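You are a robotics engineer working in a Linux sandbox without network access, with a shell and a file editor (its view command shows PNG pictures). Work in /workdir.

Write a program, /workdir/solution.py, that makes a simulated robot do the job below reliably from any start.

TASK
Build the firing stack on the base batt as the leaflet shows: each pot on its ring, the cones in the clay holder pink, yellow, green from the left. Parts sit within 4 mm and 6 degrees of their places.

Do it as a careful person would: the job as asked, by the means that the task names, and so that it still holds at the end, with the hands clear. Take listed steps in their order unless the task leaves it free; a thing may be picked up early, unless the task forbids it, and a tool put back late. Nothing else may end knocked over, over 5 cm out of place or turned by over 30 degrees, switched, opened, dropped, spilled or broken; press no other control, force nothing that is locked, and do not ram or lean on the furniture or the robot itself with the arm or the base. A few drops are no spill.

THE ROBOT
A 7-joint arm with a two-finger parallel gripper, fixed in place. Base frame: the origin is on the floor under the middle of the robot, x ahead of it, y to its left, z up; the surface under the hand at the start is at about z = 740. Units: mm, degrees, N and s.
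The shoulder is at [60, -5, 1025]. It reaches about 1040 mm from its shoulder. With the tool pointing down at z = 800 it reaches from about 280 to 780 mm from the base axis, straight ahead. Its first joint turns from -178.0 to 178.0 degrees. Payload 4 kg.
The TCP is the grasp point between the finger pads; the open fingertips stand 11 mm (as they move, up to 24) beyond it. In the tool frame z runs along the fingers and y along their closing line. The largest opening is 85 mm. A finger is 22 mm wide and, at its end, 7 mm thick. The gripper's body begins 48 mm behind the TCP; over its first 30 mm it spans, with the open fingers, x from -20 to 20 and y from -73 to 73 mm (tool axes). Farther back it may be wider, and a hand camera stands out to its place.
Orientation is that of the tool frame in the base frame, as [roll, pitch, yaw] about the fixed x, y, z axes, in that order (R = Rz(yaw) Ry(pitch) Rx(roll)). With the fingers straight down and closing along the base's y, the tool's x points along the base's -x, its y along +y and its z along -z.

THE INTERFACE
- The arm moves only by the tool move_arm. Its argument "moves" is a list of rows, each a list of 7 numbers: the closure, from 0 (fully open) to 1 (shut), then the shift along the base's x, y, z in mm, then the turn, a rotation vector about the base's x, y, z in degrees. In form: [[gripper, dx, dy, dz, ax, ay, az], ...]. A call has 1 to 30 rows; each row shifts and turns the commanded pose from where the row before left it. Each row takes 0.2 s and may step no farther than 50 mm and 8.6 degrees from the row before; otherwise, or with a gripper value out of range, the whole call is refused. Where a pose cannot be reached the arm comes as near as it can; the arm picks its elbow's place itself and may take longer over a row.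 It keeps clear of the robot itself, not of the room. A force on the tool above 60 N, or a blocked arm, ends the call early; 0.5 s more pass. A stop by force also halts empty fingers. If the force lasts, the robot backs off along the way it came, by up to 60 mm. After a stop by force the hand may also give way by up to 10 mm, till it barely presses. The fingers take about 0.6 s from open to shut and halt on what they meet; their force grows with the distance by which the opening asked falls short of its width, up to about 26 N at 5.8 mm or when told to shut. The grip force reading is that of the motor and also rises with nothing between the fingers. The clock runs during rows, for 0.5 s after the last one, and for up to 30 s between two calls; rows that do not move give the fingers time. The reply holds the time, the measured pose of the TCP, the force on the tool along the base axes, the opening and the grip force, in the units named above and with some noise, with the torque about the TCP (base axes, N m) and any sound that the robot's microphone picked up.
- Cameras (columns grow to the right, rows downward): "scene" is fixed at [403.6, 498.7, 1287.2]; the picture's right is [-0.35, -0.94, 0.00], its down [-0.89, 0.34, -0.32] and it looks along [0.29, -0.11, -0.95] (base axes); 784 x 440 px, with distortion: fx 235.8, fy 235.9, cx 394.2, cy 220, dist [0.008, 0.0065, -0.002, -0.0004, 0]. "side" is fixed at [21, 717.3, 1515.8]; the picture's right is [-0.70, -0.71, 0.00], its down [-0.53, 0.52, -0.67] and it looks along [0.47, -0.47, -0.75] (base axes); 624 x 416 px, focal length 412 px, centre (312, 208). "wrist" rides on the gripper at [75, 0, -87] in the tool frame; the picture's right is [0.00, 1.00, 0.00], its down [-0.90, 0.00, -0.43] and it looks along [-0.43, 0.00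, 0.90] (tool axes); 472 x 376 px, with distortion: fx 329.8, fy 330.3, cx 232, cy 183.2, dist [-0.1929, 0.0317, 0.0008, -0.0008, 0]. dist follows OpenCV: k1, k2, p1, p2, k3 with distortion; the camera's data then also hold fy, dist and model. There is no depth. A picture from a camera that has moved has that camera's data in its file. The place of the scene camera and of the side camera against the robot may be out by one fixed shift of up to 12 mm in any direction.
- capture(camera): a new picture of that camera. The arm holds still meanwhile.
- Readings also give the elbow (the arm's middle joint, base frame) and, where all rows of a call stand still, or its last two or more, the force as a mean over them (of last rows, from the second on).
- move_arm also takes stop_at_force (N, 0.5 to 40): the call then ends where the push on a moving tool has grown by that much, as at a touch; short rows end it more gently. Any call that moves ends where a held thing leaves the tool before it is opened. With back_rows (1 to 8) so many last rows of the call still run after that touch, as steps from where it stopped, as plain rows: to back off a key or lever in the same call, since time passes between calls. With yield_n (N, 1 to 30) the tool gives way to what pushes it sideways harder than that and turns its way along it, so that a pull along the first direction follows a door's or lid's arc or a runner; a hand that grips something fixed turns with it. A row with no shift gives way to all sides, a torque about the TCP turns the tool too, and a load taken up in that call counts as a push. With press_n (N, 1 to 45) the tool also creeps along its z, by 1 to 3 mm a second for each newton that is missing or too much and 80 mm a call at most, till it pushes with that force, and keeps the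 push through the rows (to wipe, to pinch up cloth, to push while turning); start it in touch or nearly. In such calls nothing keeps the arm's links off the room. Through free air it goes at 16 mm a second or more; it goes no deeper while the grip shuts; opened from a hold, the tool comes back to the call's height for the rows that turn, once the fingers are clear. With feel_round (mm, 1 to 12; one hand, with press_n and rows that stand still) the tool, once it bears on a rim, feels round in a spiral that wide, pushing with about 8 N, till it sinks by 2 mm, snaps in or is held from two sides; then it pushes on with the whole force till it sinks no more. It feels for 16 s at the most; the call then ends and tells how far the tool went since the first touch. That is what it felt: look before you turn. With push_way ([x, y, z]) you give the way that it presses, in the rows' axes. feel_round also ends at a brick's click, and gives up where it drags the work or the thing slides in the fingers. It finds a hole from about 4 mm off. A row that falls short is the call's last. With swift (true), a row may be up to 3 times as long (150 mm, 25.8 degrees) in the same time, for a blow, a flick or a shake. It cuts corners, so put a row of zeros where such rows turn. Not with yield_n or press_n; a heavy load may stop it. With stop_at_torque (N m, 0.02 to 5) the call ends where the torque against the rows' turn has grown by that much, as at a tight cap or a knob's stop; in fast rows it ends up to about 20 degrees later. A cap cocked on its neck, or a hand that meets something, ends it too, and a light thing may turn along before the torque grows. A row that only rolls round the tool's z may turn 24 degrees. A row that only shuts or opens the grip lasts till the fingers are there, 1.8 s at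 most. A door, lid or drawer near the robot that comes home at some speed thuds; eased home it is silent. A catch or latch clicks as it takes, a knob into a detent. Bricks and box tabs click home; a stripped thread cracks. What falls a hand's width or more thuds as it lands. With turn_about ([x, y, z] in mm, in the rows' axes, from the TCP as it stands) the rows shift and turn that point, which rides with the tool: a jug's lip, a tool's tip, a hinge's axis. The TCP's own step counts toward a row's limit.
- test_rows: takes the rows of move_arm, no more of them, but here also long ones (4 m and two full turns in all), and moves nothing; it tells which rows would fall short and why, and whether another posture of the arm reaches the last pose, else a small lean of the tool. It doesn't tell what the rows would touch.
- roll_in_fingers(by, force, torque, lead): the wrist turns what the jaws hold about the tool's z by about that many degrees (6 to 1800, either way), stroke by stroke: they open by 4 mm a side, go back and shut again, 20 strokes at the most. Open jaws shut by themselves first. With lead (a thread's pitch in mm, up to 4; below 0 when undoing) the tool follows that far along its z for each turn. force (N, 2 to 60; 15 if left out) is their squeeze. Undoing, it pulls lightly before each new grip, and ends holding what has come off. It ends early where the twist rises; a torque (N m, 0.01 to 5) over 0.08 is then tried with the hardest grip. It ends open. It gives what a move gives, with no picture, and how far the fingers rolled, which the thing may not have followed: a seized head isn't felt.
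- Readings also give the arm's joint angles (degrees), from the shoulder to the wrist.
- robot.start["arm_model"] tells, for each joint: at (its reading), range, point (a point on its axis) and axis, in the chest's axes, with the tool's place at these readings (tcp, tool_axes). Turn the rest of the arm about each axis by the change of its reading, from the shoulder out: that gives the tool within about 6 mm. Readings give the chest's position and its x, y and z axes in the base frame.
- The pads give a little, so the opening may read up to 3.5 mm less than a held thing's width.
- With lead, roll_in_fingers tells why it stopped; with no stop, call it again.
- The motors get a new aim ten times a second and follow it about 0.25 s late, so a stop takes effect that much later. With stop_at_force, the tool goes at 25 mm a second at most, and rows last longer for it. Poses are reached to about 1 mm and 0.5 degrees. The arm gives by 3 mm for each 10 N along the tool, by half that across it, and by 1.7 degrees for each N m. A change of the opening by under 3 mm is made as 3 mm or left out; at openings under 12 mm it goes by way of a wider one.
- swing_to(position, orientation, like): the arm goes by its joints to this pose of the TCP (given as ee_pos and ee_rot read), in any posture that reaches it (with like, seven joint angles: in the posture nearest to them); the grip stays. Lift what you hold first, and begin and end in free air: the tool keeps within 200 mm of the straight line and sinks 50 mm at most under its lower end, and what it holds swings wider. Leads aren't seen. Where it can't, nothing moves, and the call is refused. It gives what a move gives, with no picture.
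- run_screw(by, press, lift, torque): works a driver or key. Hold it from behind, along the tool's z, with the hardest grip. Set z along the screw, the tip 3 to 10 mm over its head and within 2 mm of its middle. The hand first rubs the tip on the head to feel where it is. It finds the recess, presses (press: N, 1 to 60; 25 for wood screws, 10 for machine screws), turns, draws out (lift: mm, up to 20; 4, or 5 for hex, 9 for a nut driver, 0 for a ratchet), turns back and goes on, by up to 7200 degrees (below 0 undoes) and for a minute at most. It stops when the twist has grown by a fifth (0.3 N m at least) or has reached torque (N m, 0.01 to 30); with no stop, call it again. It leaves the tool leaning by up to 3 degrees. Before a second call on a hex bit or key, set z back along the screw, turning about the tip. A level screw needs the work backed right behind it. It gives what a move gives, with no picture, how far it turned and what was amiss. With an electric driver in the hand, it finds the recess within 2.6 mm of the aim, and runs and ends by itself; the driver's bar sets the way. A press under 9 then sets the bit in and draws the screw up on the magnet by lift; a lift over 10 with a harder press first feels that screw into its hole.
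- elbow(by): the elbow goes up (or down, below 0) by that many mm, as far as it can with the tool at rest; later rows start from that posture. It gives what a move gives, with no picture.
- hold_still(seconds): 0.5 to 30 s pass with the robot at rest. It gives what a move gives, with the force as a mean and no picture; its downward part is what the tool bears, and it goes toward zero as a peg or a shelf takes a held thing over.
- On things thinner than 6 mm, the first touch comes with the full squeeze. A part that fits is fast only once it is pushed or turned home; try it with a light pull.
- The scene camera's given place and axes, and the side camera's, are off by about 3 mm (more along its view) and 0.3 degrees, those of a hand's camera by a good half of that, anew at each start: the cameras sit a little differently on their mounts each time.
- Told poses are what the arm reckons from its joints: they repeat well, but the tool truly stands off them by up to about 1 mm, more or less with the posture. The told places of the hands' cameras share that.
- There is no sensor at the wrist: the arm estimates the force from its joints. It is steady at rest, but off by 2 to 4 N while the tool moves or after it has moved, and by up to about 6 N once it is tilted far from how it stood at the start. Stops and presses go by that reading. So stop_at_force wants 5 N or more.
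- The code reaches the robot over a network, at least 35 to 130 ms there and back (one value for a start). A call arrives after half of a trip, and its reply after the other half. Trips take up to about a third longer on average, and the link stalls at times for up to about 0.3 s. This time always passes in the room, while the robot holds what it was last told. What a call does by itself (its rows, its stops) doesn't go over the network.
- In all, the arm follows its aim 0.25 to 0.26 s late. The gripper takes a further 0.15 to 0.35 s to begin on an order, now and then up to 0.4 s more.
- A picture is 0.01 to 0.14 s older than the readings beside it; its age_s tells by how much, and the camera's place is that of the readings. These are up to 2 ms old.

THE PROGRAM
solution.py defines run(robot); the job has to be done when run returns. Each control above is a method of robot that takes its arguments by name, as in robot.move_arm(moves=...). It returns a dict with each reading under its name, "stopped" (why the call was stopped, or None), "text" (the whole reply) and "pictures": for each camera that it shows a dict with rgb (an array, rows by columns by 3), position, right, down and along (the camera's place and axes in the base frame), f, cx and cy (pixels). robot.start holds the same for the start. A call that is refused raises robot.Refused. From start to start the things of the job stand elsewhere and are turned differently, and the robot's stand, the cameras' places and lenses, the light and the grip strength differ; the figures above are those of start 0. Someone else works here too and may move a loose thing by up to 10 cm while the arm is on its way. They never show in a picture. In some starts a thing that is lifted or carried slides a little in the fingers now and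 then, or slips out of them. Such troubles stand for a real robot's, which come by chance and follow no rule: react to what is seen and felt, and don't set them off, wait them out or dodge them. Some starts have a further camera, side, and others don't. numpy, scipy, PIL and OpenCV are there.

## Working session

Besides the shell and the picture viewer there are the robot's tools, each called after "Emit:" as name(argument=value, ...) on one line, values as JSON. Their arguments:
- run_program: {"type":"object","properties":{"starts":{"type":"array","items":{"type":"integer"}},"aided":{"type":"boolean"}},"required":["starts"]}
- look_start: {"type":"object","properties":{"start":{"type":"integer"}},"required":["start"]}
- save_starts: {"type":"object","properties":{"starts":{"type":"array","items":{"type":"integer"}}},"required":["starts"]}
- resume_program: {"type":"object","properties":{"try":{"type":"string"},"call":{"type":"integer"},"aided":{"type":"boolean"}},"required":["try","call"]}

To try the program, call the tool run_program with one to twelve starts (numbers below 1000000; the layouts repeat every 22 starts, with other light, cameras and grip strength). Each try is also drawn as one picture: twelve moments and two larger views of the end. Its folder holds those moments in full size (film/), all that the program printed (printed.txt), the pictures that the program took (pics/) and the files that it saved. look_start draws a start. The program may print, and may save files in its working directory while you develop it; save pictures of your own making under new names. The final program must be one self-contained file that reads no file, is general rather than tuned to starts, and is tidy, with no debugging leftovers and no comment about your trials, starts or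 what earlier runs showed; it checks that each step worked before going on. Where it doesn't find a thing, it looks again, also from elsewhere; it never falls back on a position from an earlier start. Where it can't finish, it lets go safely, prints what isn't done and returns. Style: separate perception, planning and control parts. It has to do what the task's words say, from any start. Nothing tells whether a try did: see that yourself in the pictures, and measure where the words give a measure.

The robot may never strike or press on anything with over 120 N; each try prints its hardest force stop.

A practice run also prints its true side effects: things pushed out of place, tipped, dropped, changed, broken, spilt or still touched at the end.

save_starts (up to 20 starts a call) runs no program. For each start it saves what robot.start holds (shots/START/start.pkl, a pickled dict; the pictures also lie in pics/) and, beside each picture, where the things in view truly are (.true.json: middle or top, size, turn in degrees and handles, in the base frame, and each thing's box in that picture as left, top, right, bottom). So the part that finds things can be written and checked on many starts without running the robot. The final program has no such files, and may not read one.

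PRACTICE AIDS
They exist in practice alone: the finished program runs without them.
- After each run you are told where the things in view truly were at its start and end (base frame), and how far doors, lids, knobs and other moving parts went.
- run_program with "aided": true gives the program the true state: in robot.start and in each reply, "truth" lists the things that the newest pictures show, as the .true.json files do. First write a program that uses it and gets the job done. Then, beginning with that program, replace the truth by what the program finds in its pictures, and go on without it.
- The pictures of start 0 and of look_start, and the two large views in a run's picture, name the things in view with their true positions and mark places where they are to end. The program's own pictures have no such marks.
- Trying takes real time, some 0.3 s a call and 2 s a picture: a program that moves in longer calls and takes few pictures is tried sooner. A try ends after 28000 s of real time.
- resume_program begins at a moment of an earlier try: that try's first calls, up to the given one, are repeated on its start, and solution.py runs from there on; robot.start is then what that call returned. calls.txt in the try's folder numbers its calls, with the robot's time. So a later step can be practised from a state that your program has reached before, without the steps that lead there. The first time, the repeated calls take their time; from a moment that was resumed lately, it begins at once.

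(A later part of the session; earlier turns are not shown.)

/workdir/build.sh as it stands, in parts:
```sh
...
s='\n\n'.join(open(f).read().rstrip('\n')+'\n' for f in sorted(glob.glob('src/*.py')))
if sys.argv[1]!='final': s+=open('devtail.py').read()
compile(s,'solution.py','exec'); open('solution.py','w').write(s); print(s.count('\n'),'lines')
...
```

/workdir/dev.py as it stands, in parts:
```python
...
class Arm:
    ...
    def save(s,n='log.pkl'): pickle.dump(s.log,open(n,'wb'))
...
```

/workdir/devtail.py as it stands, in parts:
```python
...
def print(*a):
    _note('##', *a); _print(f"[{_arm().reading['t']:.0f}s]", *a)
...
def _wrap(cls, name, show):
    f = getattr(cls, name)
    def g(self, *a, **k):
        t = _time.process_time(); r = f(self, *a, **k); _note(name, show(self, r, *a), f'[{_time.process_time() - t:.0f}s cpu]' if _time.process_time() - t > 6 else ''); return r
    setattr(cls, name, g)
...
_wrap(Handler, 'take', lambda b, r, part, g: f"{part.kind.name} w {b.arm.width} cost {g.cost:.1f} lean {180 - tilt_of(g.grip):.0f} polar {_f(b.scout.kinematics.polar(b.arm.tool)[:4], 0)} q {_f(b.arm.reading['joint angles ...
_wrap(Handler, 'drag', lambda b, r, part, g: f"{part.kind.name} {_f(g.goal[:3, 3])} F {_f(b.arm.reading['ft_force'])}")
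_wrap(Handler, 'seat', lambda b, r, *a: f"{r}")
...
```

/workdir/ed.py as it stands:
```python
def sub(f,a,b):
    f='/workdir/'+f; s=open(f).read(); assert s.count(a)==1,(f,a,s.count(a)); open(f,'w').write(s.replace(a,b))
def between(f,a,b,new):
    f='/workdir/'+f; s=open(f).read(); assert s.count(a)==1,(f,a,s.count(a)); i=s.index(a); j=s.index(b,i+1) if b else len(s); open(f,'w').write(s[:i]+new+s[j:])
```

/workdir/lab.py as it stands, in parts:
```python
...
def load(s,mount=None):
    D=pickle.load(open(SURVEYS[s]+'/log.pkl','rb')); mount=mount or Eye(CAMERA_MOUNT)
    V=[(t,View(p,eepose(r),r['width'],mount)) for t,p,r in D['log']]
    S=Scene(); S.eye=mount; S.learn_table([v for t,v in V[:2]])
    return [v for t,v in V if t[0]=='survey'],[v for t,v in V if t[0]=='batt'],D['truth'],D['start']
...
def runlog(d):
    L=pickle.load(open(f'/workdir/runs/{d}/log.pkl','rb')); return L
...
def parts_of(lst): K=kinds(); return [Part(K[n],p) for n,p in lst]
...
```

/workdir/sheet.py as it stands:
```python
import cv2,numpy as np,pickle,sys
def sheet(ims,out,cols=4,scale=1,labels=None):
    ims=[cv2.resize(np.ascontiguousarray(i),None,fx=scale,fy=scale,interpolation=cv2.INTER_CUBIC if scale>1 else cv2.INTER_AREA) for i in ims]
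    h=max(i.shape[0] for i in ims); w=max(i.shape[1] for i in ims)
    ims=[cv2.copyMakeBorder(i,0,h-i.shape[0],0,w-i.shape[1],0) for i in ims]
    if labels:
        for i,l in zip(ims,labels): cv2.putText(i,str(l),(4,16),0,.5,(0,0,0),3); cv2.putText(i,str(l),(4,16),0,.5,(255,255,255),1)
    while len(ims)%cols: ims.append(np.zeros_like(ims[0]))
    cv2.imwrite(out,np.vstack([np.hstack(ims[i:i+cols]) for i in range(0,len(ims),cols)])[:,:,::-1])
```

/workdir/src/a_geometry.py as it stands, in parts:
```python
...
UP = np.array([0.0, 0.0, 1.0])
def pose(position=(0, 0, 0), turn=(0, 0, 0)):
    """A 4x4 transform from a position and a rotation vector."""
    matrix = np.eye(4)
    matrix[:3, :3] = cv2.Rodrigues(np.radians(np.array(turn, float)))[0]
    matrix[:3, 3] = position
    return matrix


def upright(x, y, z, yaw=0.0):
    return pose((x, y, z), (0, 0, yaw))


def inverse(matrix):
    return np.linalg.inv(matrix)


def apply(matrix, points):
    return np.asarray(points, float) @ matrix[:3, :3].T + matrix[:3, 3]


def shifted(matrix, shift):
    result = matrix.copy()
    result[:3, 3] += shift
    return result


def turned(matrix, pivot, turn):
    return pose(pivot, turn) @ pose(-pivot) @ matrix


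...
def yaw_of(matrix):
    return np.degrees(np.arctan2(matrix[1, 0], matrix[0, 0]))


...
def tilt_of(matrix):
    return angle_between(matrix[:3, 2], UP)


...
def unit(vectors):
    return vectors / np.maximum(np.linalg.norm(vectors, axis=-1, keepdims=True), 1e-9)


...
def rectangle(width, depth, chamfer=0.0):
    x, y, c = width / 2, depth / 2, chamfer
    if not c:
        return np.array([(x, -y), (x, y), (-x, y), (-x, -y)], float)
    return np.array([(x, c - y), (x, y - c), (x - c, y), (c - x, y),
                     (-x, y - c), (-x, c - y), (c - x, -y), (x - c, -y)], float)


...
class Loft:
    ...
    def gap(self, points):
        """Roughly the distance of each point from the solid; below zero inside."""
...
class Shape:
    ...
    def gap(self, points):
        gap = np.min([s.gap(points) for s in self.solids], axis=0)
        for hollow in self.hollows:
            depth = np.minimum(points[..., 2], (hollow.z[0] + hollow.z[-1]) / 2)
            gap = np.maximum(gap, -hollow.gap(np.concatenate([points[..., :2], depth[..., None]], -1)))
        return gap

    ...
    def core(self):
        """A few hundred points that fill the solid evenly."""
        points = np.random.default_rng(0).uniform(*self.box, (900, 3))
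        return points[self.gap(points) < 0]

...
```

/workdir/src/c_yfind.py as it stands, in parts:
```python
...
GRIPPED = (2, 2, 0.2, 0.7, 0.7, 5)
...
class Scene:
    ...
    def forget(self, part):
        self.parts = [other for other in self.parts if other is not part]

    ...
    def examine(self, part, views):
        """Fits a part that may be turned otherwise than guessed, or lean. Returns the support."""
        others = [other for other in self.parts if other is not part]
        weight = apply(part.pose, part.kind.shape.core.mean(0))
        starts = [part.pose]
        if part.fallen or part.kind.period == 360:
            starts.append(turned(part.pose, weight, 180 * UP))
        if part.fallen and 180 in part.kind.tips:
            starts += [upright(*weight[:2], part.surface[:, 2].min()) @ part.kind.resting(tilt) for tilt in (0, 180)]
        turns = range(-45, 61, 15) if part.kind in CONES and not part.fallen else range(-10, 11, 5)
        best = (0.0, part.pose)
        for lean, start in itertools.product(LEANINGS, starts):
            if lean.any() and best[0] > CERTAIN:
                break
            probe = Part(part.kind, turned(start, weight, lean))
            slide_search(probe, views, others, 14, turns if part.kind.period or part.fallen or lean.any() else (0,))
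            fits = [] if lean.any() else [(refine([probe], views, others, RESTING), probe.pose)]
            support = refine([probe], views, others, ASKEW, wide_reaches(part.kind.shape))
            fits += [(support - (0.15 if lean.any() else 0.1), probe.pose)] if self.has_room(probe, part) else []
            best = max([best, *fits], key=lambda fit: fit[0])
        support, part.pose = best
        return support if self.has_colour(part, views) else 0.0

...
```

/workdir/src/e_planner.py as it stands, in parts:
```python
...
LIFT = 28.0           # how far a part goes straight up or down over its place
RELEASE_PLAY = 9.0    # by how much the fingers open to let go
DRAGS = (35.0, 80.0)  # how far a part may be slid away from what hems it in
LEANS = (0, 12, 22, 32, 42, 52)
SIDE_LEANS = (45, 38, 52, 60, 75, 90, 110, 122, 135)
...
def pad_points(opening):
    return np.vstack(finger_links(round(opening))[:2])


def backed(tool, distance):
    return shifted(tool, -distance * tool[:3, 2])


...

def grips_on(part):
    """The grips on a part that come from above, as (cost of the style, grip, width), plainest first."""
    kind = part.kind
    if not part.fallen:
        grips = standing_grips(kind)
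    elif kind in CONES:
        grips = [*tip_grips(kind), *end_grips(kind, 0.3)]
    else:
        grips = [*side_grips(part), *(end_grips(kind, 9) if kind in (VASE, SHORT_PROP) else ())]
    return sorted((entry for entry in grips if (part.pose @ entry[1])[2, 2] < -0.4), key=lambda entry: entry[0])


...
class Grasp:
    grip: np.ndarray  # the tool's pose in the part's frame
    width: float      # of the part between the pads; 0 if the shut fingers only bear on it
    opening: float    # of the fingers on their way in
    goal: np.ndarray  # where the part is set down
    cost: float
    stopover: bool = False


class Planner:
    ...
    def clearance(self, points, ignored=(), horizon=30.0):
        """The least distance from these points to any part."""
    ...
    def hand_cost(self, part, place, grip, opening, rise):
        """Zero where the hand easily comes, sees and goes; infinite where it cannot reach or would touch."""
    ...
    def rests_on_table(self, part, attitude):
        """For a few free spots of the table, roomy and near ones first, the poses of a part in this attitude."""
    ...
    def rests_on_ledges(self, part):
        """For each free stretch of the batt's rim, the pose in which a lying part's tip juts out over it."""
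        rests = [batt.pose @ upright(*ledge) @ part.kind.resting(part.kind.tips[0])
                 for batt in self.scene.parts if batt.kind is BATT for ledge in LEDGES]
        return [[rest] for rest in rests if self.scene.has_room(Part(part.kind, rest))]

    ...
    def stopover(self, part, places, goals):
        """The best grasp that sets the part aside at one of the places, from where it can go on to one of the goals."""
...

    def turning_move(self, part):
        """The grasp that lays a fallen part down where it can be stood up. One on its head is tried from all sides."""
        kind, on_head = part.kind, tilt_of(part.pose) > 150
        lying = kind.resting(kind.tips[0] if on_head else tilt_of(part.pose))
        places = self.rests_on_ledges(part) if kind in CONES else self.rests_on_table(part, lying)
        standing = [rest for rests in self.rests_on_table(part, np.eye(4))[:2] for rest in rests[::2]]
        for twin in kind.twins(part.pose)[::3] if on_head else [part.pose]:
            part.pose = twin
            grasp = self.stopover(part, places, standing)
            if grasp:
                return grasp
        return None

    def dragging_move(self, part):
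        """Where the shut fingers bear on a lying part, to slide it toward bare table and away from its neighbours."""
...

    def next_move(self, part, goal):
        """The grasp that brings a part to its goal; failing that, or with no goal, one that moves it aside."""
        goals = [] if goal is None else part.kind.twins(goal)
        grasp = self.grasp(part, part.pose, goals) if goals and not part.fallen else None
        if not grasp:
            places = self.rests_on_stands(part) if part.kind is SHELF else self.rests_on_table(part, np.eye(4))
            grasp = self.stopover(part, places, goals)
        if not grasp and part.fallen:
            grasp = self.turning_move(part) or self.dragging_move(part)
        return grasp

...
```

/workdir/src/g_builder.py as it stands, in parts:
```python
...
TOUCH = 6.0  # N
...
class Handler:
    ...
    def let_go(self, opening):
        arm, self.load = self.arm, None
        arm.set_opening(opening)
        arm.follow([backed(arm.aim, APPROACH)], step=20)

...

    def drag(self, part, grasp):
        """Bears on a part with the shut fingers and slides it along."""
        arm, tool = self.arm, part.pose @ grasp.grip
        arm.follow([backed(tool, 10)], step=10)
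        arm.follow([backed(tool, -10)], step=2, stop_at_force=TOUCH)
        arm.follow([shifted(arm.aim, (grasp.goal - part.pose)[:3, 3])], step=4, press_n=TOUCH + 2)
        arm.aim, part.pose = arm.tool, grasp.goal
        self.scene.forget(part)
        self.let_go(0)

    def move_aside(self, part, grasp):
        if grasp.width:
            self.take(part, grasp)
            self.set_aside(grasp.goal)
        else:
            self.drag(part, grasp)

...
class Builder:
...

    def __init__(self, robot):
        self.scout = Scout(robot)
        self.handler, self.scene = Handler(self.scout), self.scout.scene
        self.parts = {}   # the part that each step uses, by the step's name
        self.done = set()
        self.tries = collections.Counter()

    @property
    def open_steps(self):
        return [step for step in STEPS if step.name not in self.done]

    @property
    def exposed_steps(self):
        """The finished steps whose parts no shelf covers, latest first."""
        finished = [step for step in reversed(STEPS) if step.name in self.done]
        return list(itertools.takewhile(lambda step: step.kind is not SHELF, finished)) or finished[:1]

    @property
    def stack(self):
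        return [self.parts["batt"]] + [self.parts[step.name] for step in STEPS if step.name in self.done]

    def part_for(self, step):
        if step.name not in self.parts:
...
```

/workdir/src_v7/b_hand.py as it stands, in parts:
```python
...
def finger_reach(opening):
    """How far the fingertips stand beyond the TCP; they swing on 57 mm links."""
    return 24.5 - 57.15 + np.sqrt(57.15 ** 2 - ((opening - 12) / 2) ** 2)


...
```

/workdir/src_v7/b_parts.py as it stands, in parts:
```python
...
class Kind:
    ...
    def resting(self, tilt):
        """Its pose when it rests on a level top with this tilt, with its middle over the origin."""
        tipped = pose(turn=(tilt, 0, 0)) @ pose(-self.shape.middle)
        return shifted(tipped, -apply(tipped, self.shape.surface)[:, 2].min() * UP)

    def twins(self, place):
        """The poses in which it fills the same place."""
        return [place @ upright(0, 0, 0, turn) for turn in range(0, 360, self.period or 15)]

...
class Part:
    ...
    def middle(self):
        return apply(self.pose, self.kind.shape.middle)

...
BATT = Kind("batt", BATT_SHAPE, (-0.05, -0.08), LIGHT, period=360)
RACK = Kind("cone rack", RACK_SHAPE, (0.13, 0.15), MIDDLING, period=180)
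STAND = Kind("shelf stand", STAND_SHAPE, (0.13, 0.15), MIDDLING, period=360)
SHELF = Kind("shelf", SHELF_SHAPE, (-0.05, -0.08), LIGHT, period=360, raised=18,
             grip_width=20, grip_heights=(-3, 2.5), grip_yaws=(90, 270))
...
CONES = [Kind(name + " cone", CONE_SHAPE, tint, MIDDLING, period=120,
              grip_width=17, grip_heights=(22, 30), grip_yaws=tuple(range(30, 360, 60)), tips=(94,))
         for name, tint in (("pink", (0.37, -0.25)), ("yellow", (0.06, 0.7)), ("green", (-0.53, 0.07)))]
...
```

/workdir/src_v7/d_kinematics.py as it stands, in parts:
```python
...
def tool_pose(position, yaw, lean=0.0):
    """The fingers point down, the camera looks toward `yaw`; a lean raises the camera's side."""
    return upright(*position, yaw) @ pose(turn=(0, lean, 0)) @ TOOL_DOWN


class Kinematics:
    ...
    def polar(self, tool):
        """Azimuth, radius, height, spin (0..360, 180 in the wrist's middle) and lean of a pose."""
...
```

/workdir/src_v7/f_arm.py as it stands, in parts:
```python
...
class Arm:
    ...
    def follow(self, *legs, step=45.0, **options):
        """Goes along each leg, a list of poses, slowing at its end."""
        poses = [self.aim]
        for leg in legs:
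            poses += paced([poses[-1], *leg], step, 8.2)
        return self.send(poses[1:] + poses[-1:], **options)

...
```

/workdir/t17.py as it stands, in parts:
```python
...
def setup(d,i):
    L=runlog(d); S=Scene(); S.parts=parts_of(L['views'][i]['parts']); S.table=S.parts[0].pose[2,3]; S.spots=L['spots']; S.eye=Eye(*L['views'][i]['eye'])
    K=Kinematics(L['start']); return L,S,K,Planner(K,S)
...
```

View /workdir/v/a.png

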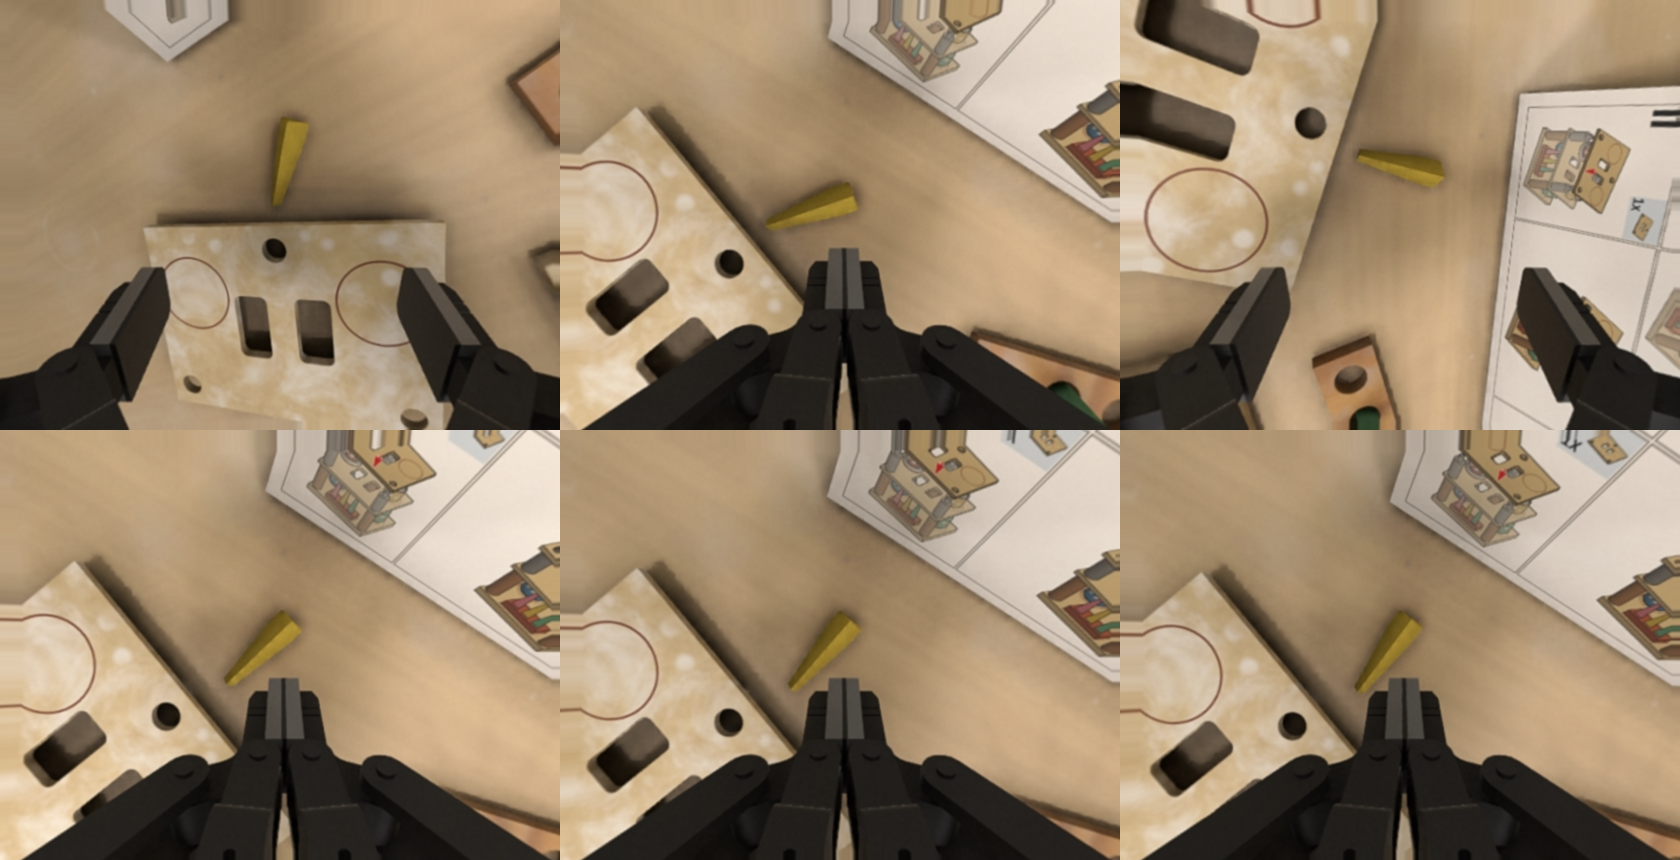

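```bash
cd /workdir; cat > t67.py <<'E'
from t17 import *
import collections
def scenes():
    seen={}
    for d in sorted(glob.glob('runs/039_*')+glob.glob('runs/04[01]_*')):
        n=int(d.split('start')[1])
        if n%22 not in seen and n!=132009: seen[n%22]=d[5:]
    return seen
def cases(d,rng,names,per):
    L,S,K,P=setup(d,30); P.failed=[]
    takes={}
    for t in L['tracks']:
        if t['by']=='take' and t['spreads']==GRIPPED: takes.setdefault(t['kind'],[]).append(t)
    for name in names:
      for t in takes.get(name,[]):
        for k in range(per):
            S.parts=parts_of(L['views'][t['view']]['parts']); c=min((p for p in S.parts if p.kind.name==name),key=lambda p:np.linalg.norm(p.pose[:3,3]-t['after'][:3,3])); S.forget(c)
            batt=S.parts[0]; home=c.middle[:2].copy()
            for _ in range(200):
                f=rng.choice([0,0,.2,.5]); xy=home+(batt.middle[:2]-home)*f+rng.normal(0,28,2)
                c.pose=upright(*xy,S.table,rng.uniform(0,360))@c.kind.resting(c.kind.tips[0])
                if all(o.gap(c.surface).min()>0.5 for o in S.parts): break
            else: continue
            S.parts.append(c); yield L,S,K,P,c
if __name__=='__main__':
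    rng=np.random.default_rng(1); C=collections.Counter(); names=sys.argv[2:]
    for n,d in sorted(scenes().items()):
        for L,S,K,P,c in cases(d,rng,names,int(sys.argv[1])):
            g=P.next_move(c,None); key=c.kind.name.split()[-1]
            C[key,'none' if g is None else 'drag' if not g.width else 'grasp']+=1
            if g is None or not g.width: print(n,c.kind.name,'drag' if g else 'NONE','r',round(K.polar(c.pose)[1]),[(p.kind.name,round(p.gap(c.surface).min())) for p in S.parts if p is not c and p.gap(c.surface).min()<30],flush=True)
    print(sorted(C.items()))
E
(timeout 550 python3 t67.py 2 'pink cone' 'yellow cone' 'green cone' > a.txt &  timeout 550 python3 t67.py 1 'tall prop' jar vase cup bowl > b.txt; wait); cat a.txt; echo; cat b.txt
```

```text
0 pink cone NONE r 632 [('shelf', 28), ('short prop', 1)]
0 pink cone drag r 612 [('short prop', 12)]
0 yellow cone drag r 685 [('shelf', 5), ('cone rack', 2)]
0 yellow cone NONE r 671 [('shelf', 2), ('shelf stand', 2), ('cone rack', 15)]
0 green cone NONE r 661 []
0 green cone NONE r 691 []
1 pink cone drag r 619 [('batt', 2), ('cone rack', 29)]
1 yellow cone NONE r 498 []
1 green cone drag r 650 [('cone rack', 2)]
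2 pink cone NONE r 825 []
2 pink cone NONE r 860 []
2 yellow cone drag r 637 [('batt', 14), ('tall prop', 11)]
2 yellow cone drag r 647 [('batt', 27), ('tall prop', 6)]
2 green cone NONE r 826 []
2 green cone NONE r 870 []
3 green cone drag r 604 [('cone rack', 3)]
4 pink cone NONE r 669 [('cone rack', 24)]
5 pink cone drag r 692 [('batt', 8), ('cone rack', 5)]
5 pink cone drag r 636 [('batt', 1), ('cone rack', 14)]
5 yellow cone NONE r 836 []
5 yellow cone drag r 819 [('cone rack', 12)]
5 green cone drag r 747 [('cone rack', 2)]
6 pink cone drag r 625 [('cone rack', 2)]
7 pink cone drag r 562 [('batt', 20), ('cone rack', 9), ('yellow cone', 23)]
7 yellow cone drag r 602 [('batt', 1), ('cone rack', 14)]
8 pink cone drag r 604 [('cone rack', 3)]
8 yellow cone drag r 628 [('shelf', 15), ('cone rack', 8)]
8 green cone drag r 642 [('shelf', 13), ('cone rack', 6)]
8 green cone NONE r 733 [('shelf', 2), ('shelf stand', 7)]
9 yellow cone NONE r 852 []
10 green cone drag r 699 [('cone rack', 4)]
11 pink cone drag r 669 [('cone rack', 5), ('yellow cone', 29)]
11 yellow cone drag r 661 [('cone rack', 9)]
12 pink cone NONE r 608 [('cone rack', 20), ('yellow cone', 15)]
13 pink cone drag r 527 [('batt', 5)]
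13 yellow cone NONE r 574 [('batt', 11), ('shelf', 15), ('cone rack', 13)]
14 yellow cone drag r 719 [('cone rack', 14)]
15 pink cone drag r 664 [('tall prop', 13)]
15 yellow cone drag r 609 [('batt', 4), ('cone rack', 18)]
15 green cone drag r 779 [('shelf', 12), ('shelf stand', 28)]
16 pink cone NONE r 740 []
16 pink cone drag r 778 [('yellow cone', 6), ('green cone', 19)]
17 yellow cone NONE r 564 [('batt', 18), ('shelf', 1), ('shelf stand', 27), ('cone rack', 21)]
17 yellow cone drag r 578 [('shelf', 6), ('shelf stand', 6), ('cone rack', 1), ('green cone', 28)]
17 green cone NONE r 674 [('cone rack', 5), ('tall prop', 7), ('short prop', 1)]
17 green cone NONE r 644 [('shelf', 28), ('cone rack', 5), ('tall prop', 19), ('short prop', 17)]
18 yellow cone drag r 612 [('batt', 2), ('cone rack', 8)]
18 green cone drag r 590 [('cone rack', 8)]
19 pink cone drag r 636 [('cone rack', 9)]
19 yellow cone NONE r 490 [('shelf', 15), ('tall prop', 12)]
19 green cone drag r 686 [('shelf', 5), ('shelf stand', 15)]
19 green cone NONE r 577 [('batt', 13), ('shelf', 3), ('cone rack', 20)]
[(('cone', 'drag'), 31), (('cone', 'grasp'), 68), (('cone', 'none'), 21)]

2 tall prop drag r 486 [('batt', 12), ('cone holder', 22), ('tall prop', 17)]
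2 cup drag r 563 [('shelf stand', 29), ('short prop', 10)]
3 tall prop drag r 708 [('shelf', 16)]
5 tall prop NONE r 865 []
5 tall prop drag r 747 [('shelf', 13), ('shelf stand', 29)]
7 cup drag r 355 [('short prop', 3)]
8 tall prop NONE r 317 [('short prop', 29)]
```

```bash
cd /workdir; cat > t68.py <<'E'
from lab import *
L=runlog(sys.argv[1])
for k,m in enumerate(L['moves']):
    if 'press_n' in m['options']:
        for mm in L['moves'][k-2:k+1]:
            r=mm['reading']; T=mm['tool']; tip=apply(T,(0,0,finger_reach(r['width'])))
            print(round(r['t'],1),mm['options'],'tip',tip.round(1),'target',mm['target'][:3,3].round(1),'at',T[:3,3].round(1),'lean',round(180-tilt_of(T)),'F',r['ft_force'],r['stopped'] and r['stopped'][:30],'w',r['width'])
        print([l for l in m['reading']['text'].split('\n') if ':' not in l or 'press' in l][:3])
E
python3 t68.py 041_start132009 | cut -c1-260; grep -l " drag " runs/*/notes.txt; grep -n -E "^ *[0-9]+" runs/041_start132009/calls.txt | sed -n '84,100p' | cut -c1-110
```

```text
172.9 {} tip [ 465.1 -699.4  769.3] target [ 460.3 -691.7  791.9] at [ 460.6 -691.6  791.7] lean 22 F [1.0, -1.5, 0.6] None w 0.0
176.0 {'stop_at_force': 6.0} tip [ 469.  -704.7  755.7] target [ 464.1 -698.2  773.3] at [ 464.5 -696.9  778.1] lean 22 F [0.0, -0.3, 1.6] stopped in row 12: the force o w 0.0
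179.0 {'press_n': 8.0} tip [ 458.4 -740.9  745.6] target [ 453.1 -730.4  778.1] at [ 453.9 -733.1  768. ] lean 22 F [-0.3, -1.4, 1.4] None w 0.0
[]
214.1 {} tip [ 470.3 -713.3  769.4] target [ 465.1 -705.2  792.3] at [ 465.8 -705.5  791.8] lean 22 F [-0.3, -1.0, 1.7] None w 0.0
217.4 {'stop_at_force': 6.0} tip [ 472.2 -720.4  757. ] target [ 468.8 -711.7  773.8] at [ 467.7 -712.4  779.4] lean 22 F [0.7, -1.7, 2.0] stopped in row 13: the force o w 0.0
220.4 {'press_n': 8.0} tip [ 456.6 -753.4  743.8] target [ 444.6 -738.8  779.4] at [ 451.9 -745.4  766.1] lean 23 F [1.9, 3.2, 8.1] None w 0.0
[]
255.6 {} tip [ 472.4 -715.8  768.9] target [ 468.  -707.4  792.1] at [ 467.9 -707.9  791.3] lean 22 F [-1.1, -1.3, 0.1] None w 0.0
258.6 {'stop_at_force': 6.0} tip [ 475.6 -720.9  757.1] target [ 471.7 -713.9  773.5] at [ 471.1 -712.9  779.5] lean 22 F [-1.8, -2.8, 1.8] stopped in row 12: the force o w 0.0
261.7 {'press_n': 8.0} tip [ 456.2 -748.7  743.7] target [ 444.4 -735.4  779.5] at [ 451.5 -740.7  766.1] lean 22 F [1.2, 2.0, 6.8] None w 0.0
[]
326.9 {} tip [ 474.3 -717.   770.9] target [ 470.1 -709.2  793.7] at [ 469.7 -709.2  793.3] lean 22 F [-0.7, -0.3, 0.4] None w 0.0
330.1 {'stop_at_force': 6.0} tip [ 478.1 -723.6  757.9] target [ 473.8 -715.6  775.2] at [ 473.5 -715.8  780.3] lean 22 F [-1.2, 0.5, 6.0] None w 0.0
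333.1 {'press_n': 8.0} tip [ 456.9 -747.6  743.6] target [ 445.  -735.2  776.7] at [ 452.2 -739.8  766. ] lean 22 F [2.8, 2.2, 7.3] None w 0.0
[]
runs/034_start3308/notes.txt
runs/034_start3311/notes.txt
runs/035_start1104/notes.txt
runs/036_start1102/notes.txt
runs/038_start4415/notes.txt
runs/041_start132009/notes.txt
84:84 153.4 s capture
85:85 157.6 s move_arm
86:86 157.7 s capture
87:87 160.7 s move_arm
88:88 160.9 s capture
89:89 165.9 s move_arm
90:90 166.0 s capture
91:91 170.3 s move_arm
92:92 170.4 s capture
93:93 172.9 s move_arm
94:94 176.0 s move_arm
95:95 179.0 s move_arm
96:96 179.8 s move_arm
97:97 181.6 s move_arm
98:98 182.4 s move_arm
99:99 185.3 s move_arm
100:100 185.3 s capture
```

```bash
cd /workdir; python3 - <<'E'
from ed import *
sub('src/e_planner.py','''DRAGS = (35.0, 80.0)  # how far a part may be slid away from what hems it in
''','''SLIDE = 150.0         # how far a fallen part may be slid in one go
''')
sub('src/e_planner.py','''def grips_on(part):
''','''def straddles(part, opening):
    """Poses in which the fingers stand astride a lying part, just clear of it, as (cost of the style, grip)."""
    yaw, weight = np.degrees(np.arctan2(part.pose[1, 2], part.pose[0, 2])), part.weight
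    for side, lean, roll in itertools.product((0, 180), (0, 12, -12, 25, -25, 40, -40), (0, 25, -25)):
        tool = backed(tool_pose(weight + 50 * UP, yaw + side, lean) @ pose(turn=(roll, 0, 0)), finger_reach(opening))
        while part.gap(apply(tool, pad_points(opening))).min() > 2.5 and tool[2, 3] > weight[2]:
            tool = shifted(tool, -UP)
        yield (lean / 25) ** 2 + (roll / 10) ** 2, inverse(part.pose) @ tool


def grips_on(part):
''')
sub('src/b_parts.py','''    @property
    def surface(self):
''','''    @property
    def weight(self):
        """Its centre of mass."""
        return apply(self.pose, self.kind.shape.core.mean(0))

    @property
    def surface(self):
''')
sub('src/c_yfind.py','''        weight = apply(part.pose, part.kind.shape.core.mean(0))
        starts = [part.pose]
''','''        weight, starts = part.weight, [part.pose]
''')
sub('src/e_planner.py','''0 if the shut fingers only bear on it''','''0 if the fingers only bear on it''')
between('src/e_planner.py','''    def turning_move(self, part):''','''    def next_move(''','''    def rests_standing(self, part):
        return [rest for rests in self.rests_on_table(part, np.eye(4))[:2] for rest in rests[::2]]

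    def turning_move(self, part):
        """The grasp that lays a fallen part down where it can be stood up. One on its head is tried from all sides."""
        kind, on_head = part.kind, tilt_of(part.pose) > 150
        lying = kind.resting(kind.tips[0] if on_head else tilt_of(part.pose))
        places = self.rests_on_ledges(part) if kind in CONES else self.rests_on_table(part, lying)
        standing = self.rests_standing(part)
        for twin in kind.twins(part.pose)[::3] if on_head else [part.pose]:
            part.pose = twin
            grasp = self.stopover(part, places, standing)
            if grasp:
                return grasp
        return None

    def slides(self, part):
        """The poses toward bare table to which a lying part slides freely, best first, with the ease that they gain."""
        below = [part] + [other for other in self.scene.parts if other.middle[2] < part.surface[:, 2].min()]
        ways = [np.append(way, 0) for way in self.scene.spots - part.middle[:2] if np.linalg.norm(way) < SLIDE]

        def room(place):
            return self.clearance(apply(place, part.kind.shape.surface[::3]), below, 50)

        def ease(place):
            return room(place) - max(abs(self.arm.polar(place)[1] - 580) - 130, 0) / 3

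        needed, at_first, found = min(room(part.pose), 4) - 1, ease(part.pose), []
        for way, share, turn in itertools.product(ways, (0.4, 1), (0, 40, -40, 80, -80)):
            goal = shifted(turned(part.pose, part.middle, turn * UP), share * way)
            if all(room(between(part.pose, goal, k)) > needed for k in (1, 0.1, 0.2, 0.35, 0.5, 0.75)):
                found.append((ease(goal) - at_first - share * np.linalg.norm(way) / 15 - abs(turn) / 20, goal))
        return sorted(found, key=lambda entry: -entry[0])

    def sliding_move(self, part):
        """The straddle that slides a lying part to where it can be gripped, or at least to where it has more room."""
        opening = 0.8 * part.kind.grip_width - 6
        onward = sum(self.rests_on_ledges(part), []) if part.kind in CONES else self.rests_standing(part)
        grips = [(style + self.hand_cost(part, part.pose, grip, opening, LIFT), grip)
                 for style, grip in straddles(part, opening)]
        grips = sorted((entry for entry in grips if entry[0] < np.inf), key=lambda entry: entry[0])[:8]
        options = []
        for gain, goal in self.slides(part) if grips else ():
            places = [between(part.pose, goal, k) for k in (1, 0.3, 0.65)]
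            for cost, grip in grips:
                if all(self.hand_cost(part, place, grip, opening, LIFT) < np.inf for place in places):
                    options.append((gain, Grasp(grip, 0, opening, goal, cost, stopover=True)))
                    if self.grasp(part, goal, onward):
                        return options[-1][1]
                    break
            if len(options) > 40:
                break
        return options[0][1] if options and options[0][0] > 5 else None

''')
sub('src/e_planner.py','self.dragging_move(part)','self.sliding_move(part)')
between('src/g_builder.py','''    def drag(self, part, grasp):''','''    def move_aside(''','''    def slide(self, part, grasp):
        """Bears on a part with the fingers astride it, and slides it along."""
        arm, tool = self.arm, part.pose @ grasp.grip
        arm.follow([backed(tool, 10), shifted(tool, 3 * UP)], step=10)
        arm.follow([shifted(tool, -10 * UP)], step=2, stop_at_force=TOUCH)
        grip = inverse(part.pose) @ arm.aim
        path = [between(part.pose, grasp.goal, k) @ grip for k in np.linspace(0.1, 1, 10)]
        arm.follow(path, step=5, press_n=TOUCH, push_way=[0, 0, -1])
        arm.aim, part.pose = arm.tool, grasp.goal
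        arm.follow([shifted(arm.aim, 12 * UP)], step=6)
        self.scene.forget(part)
        self.let_go(grasp.opening)

''')
sub('src/g_builder.py','self.drag(part, grasp)','self.slide(part, grasp)')
sub('devtail.py',"_wrap(Handler, 'drag'","_wrap(Handler, 'slide'")
E
./build.sh; cat > t69.py <<'E'
from t67 import *
rng=np.random.default_rng(1); C=collections.Counter(); names=sys.argv[2:]
for n,d in sorted(scenes().items()):
    for j,(L,S,K,P,c) in enumerate(cases(d,rng,names,int(sys.argv[1]))):
        key=c.kind.name.split()[-1]; hist=[]; near=[(p.kind.name,round(p.gap(c.surface).min())) for p in S.parts if p is not c and p.gap(c.surface).min()<45]; r=round(K.polar(c.pose)[1]); t=time.time()
        for k in range(4):
            g=P.next_move(c,None)
            if g is None or g.width: break
            hist.append((round(np.linalg.norm(Part(c.kind,g.goal).middle-c.middle)),round(yaw_of(g.goal@inverse(c.pose))),round(float(g.cost),1))); c.pose=g.goal
        ok=g is not None and g.width>0; C[key,'ok' if ok else 'NONE',len(hist)]+=1
        if hist or not ok: print(n,j,c.kind.name,'ok' if ok else 'NONE',hist,'r',r,near if not ok else '',f'{time.time()-t:.0f}s',flush=True)
print(sorted(C.items()))
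E
(timeout 570 python3 t69.py 2 'pink cone' 'yellow cone' 'green cone' > a.txt &  timeout 570 python3 t69.py 1 'tall prop' jar cup > b.txt; wait); cat a.txt; echo; cat b.txt
```

```text
2116 lines
0 0 pink cone ok [(58, 0, 0.2)] r 632  2s
0 1 pink cone ok [(93, 40, 0.0)] r 612  3s
0 2 yellow cone NONE [(96, 40, 0.2), (0, 0, 0.8), (0, 0, 0.8), (0, 0, 0.8)] r 685 [('shelf', 5), ('shelf stand', 33), ('cone rack', 2)] 12s
0 3 yellow cone NONE [] r 671 [('shelf', 2), ('shelf stand', 2), ('cone rack', 15)] 1s
0 4 green cone NONE [(19, 0, 0.0), (12, 0, 0.0), (7, 0, 0.1), (4, 0, 0.2)] r 661 [('short prop', 34)] 12s
0 5 green cone NONE [(13, 0, 0.2), (8, 0, 0.2), (5, 0, 0.2), (3, 0, 0.3)] r 691 [] 11s
1 0 pink cone NONE [] r 619 [('batt', 2), ('cone rack', 29)] 1s
1 3 yellow cone ok [(16, 0, 0.2)] r 498  4s
1 4 green cone ok [(77, 40, 0.0)] r 650  2s
2 0 pink cone ok [(144, 0, 6.5)] r 825  4s
2 1 pink cone ok [(122, -80, 7.7), (0, -40, 6.2)] r 860  5s
2 2 yellow cone ok [(22, 0, 9.0)] r 637  4s
2 3 yellow cone ok [(39, -40, 9.6)] r 647  3s
2 4 green cone ok [(41, 0, 6.5), (149, 0, 6.5)] r 826  6s
2 5 green cone ok [(111, 40, 7.2)] r 870  3s
3 5 green cone ok [(51, 80, 0.1)] r 604  2s
4 0 pink cone NONE [(37, 0, 0.0), (0, 0, 0.4), (0, 0, 0.4), (0, 0, 0.4)] r 669 [('cone rack', 24), ('green cone', 38)] 7s
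5 0 pink cone ok [(87, 0, 1.4)] r 692  3s
5 1 pink cone NONE [] r 636 [('batt', 1), ('cone rack', 14), ('green cone', 42)] 1s
5 2 yellow cone ok [(146, 80, 6.5)] r 836  5s
5 3 yellow cone ok [(145, -80, 7.2)] r 819  3s
5 4 green cone NONE [] r 747 [('cone rack', 2)] 1s
6 0 pink cone ok [(123, 0, 0.0)] r 625  2s
7 0 pink cone ok [(113, 80, 0.2)] r 562  3s
7 3 yellow cone ok [(80, 0, 0.0)] r 602  4s
8 1 pink cone ok [(88, -40, 0.0)] r 604  2s
8 2 yellow cone ok [(91, -40, 0.0)] r 628  3s
8 4 green cone ok [(93, -80, 0.0)] r 642  3s
8 5 green cone NONE [] r 733 [('shelf', 2), ('shelf stand', 7)] 1s
9 3 yellow cone NONE [(41, 40, 6.9), (25, 0, 6.5), (13, 0, 3.3), (8, 0, 2.9)] r 852 [] 7s
10 4 green cone ok [(23, 80, 1.0)] r 699  2s
11 0 pink cone ok [(56, 0, 0.2)] r 669  3s
11 3 yellow cone ok [(39, 40, 0.1)] r 661  2s
12 1 pink cone ok [(16, 80, 0.0)] r 608  3s
13 0 pink cone ok [(77, 0, 0.0)] r 527  3s
13 2 yellow cone NONE [] r 574 [('batt', 11), ('shelf', 15), ('shelf stand', 39), ('cone rack', 13)] 1s
14 2 yellow cone ok [(92, 0, 0.2)] r 719  3s
15 0 pink cone ok [(31, 0, 8.2)] r 664  4s
15 3 yellow cone ok [(34, 40, 0.0)] r 609  2s
15 5 green cone ok [(57, -80, 6.5)] r 779  2s
16 0 pink cone ok [(32, 40, 0.4)] r 740  2s
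16 1 pink cone ok [(52, 0, 12.7)] r 778  3s
17 2 yellow cone NONE [] r 564 [('batt', 18), ('shelf', 1), ('shelf stand', 27), ('cone rack', 21), ('green cone', 37)] 2s
17 3 yellow cone NONE [] r 578 [('batt', 34), ('shelf', 6), ('shelf stand', 6), ('cone rack', 1), ('green cone', 28)] 1s
17 4 green cone NONE [] r 674 [('shelf', 44), ('cone rack', 5), ('tall prop', 7), ('short prop', 1)] 1s
17 5 green cone NONE [] r 644 [('shelf', 28), ('cone rack', 5), ('tall prop', 19), ('short prop', 17)] 1s
18 2 yellow cone ok [(37, 40, 2.1)] r 612  3s
18 5 green cone ok [(74, 80, 0.0)] r 590  2s
19 0 pink cone ok [(87, -80, 0.1)] r 636  2s
19 2 yellow cone ok [(22, 0, 7.5)] r 490  3s
19 4 green cone NONE [] r 686 [('shelf', 5), ('shelf stand', 15)] 1s
19 5 green cone ok [(35, -80, 0.1)] r 577  3s
[(('cone', 'NONE', 0), 11), (('cone', 'NONE', 4), 5), (('cone', 'ok', 0), 68), (('cone', 'ok', 1), 34), (('cone', 'ok', 2), 2)]

2 4 cup ok [(53, 0, 2.4)] r 545  5s
5 0 tall prop ok [(133, 40, 6.3)] r 823  16s
6 4 cup ok [(68, 0, 6.5)] r 405  10s
10 4 cup ok [(37, -80, 9.5)] r 391  6s
14 3 jar ok [(139, -40, 6.5)] r 820  14s
```

```bash
cd /workdir; python3 - <<'E'
from ed import *
sub('src/e_planner.py','''        opening = 0.8 * part.kind.grip_width - 6
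        onward = sum(self.rests_on_ledges(part), []) if part.kind in CONES else self.rests_standing(part)
''','''        opening, onward = 0.8 * part.kind.grip_width - 6, self.rests_standing(part)
        if part.kind in CONES:
            onward = [rest for rest, in self.rests_on_ledges(part) if self.grasp(part, rest, onward)]
''')
E
cat > t70.py <<'E'
from t67 import *
from PIL import Image
def draw(S,c,K,text):
    im=np.full((360,360,3),235,np.uint8); m=c.middle[:2]; px=lambda q:((q[...,:2]-m)*(1.3,-1.3)+180).round().astype(np.int32)
    for s in S.spots: cv2.circle(im,tuple(map(int,px(s))),2,(0,160,0),-1)
    for p in sorted(S.parts,key=lambda p:p.middle[2]):
        cv2.fillConvexPoly(im,cv2.convexHull(px(p.surface)),(255,0,0) if p is c else (150,150,150) if p.kind in(BATT,SHELF,STAND) else (200,130,60) if p.kind is RACK else (60,60,200))
    d=unit(K.shoulder[:2]-m); cv2.arrowedLine(im,tuple(map(int,px(m+100*d))),tuple(map(int,px(m+130*d))),(0,0,0),2)
    cv2.putText(im,text,(4,14),0,.45,(0,0,0),1); cv2.rectangle(im,(0,0),(359,359),(0,0,0)); return im
if __name__=='__main__':
  rng=np.random.default_rng(1); ims=[]; C=collections.Counter()
  for n,d in sorted(scenes().items()):
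    for j,(L,S,K,P,c) in enumerate(cases(d,rng,['pink cone','yellow cone','green cone'],2)):
        if n%2!=int(sys.argv[1]): continue
        for k in range(4):
            g=P.next_move(c,None)
            if g is None or g.width: break
            c.pose=g.goal
        ok=g is not None and g.width>0; C[ok,k]+=1
        if not ok:
            o=7.6; gr=[P.hand_cost(c,c.pose,g,o,LIFT) for s,g in straddles(c,o)]; st=P.rests_standing(c)
            led=[bool(P.grasp(c,r,st)) for r, in P.rests_on_ledges(c)]
            ims.append(draw(S,c,K,f'{n} {j} k{k} straddles {np.isfinite(gr).sum()} slides {len(P.slides(c))} ledges {sum(led)}/{len(led)}'))
  print(C); pickle.dump(ims,open(f'v/ims{sys.argv[1]}.pkl','wb'))
E
cat > t71.py <<'E'
import pickle,numpy as np
from PIL import Image
ims=sum([pickle.load(open(f'v/ims{k}.pkl','rb')) for k in (0,1)],[]); ims+=[ims[0]*0]*(-len(ims)%4)
Image.fromarray(np.vstack([np.hstack(ims[i:i+4]) for i in range(0,len(ims),4)])).save('v/a.png')
E
(python3 t70.py 0 & python3 t70.py 1; wait); python3 t71.py
```

```text
Counter({(np.True_, 0): 33, (np.True_, 1): 18, (False, 0): 9})
Counter({(np.True_, 0): 35, (np.True_, 1): 20, (False, 0): 3, (False, 1): 2})
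```

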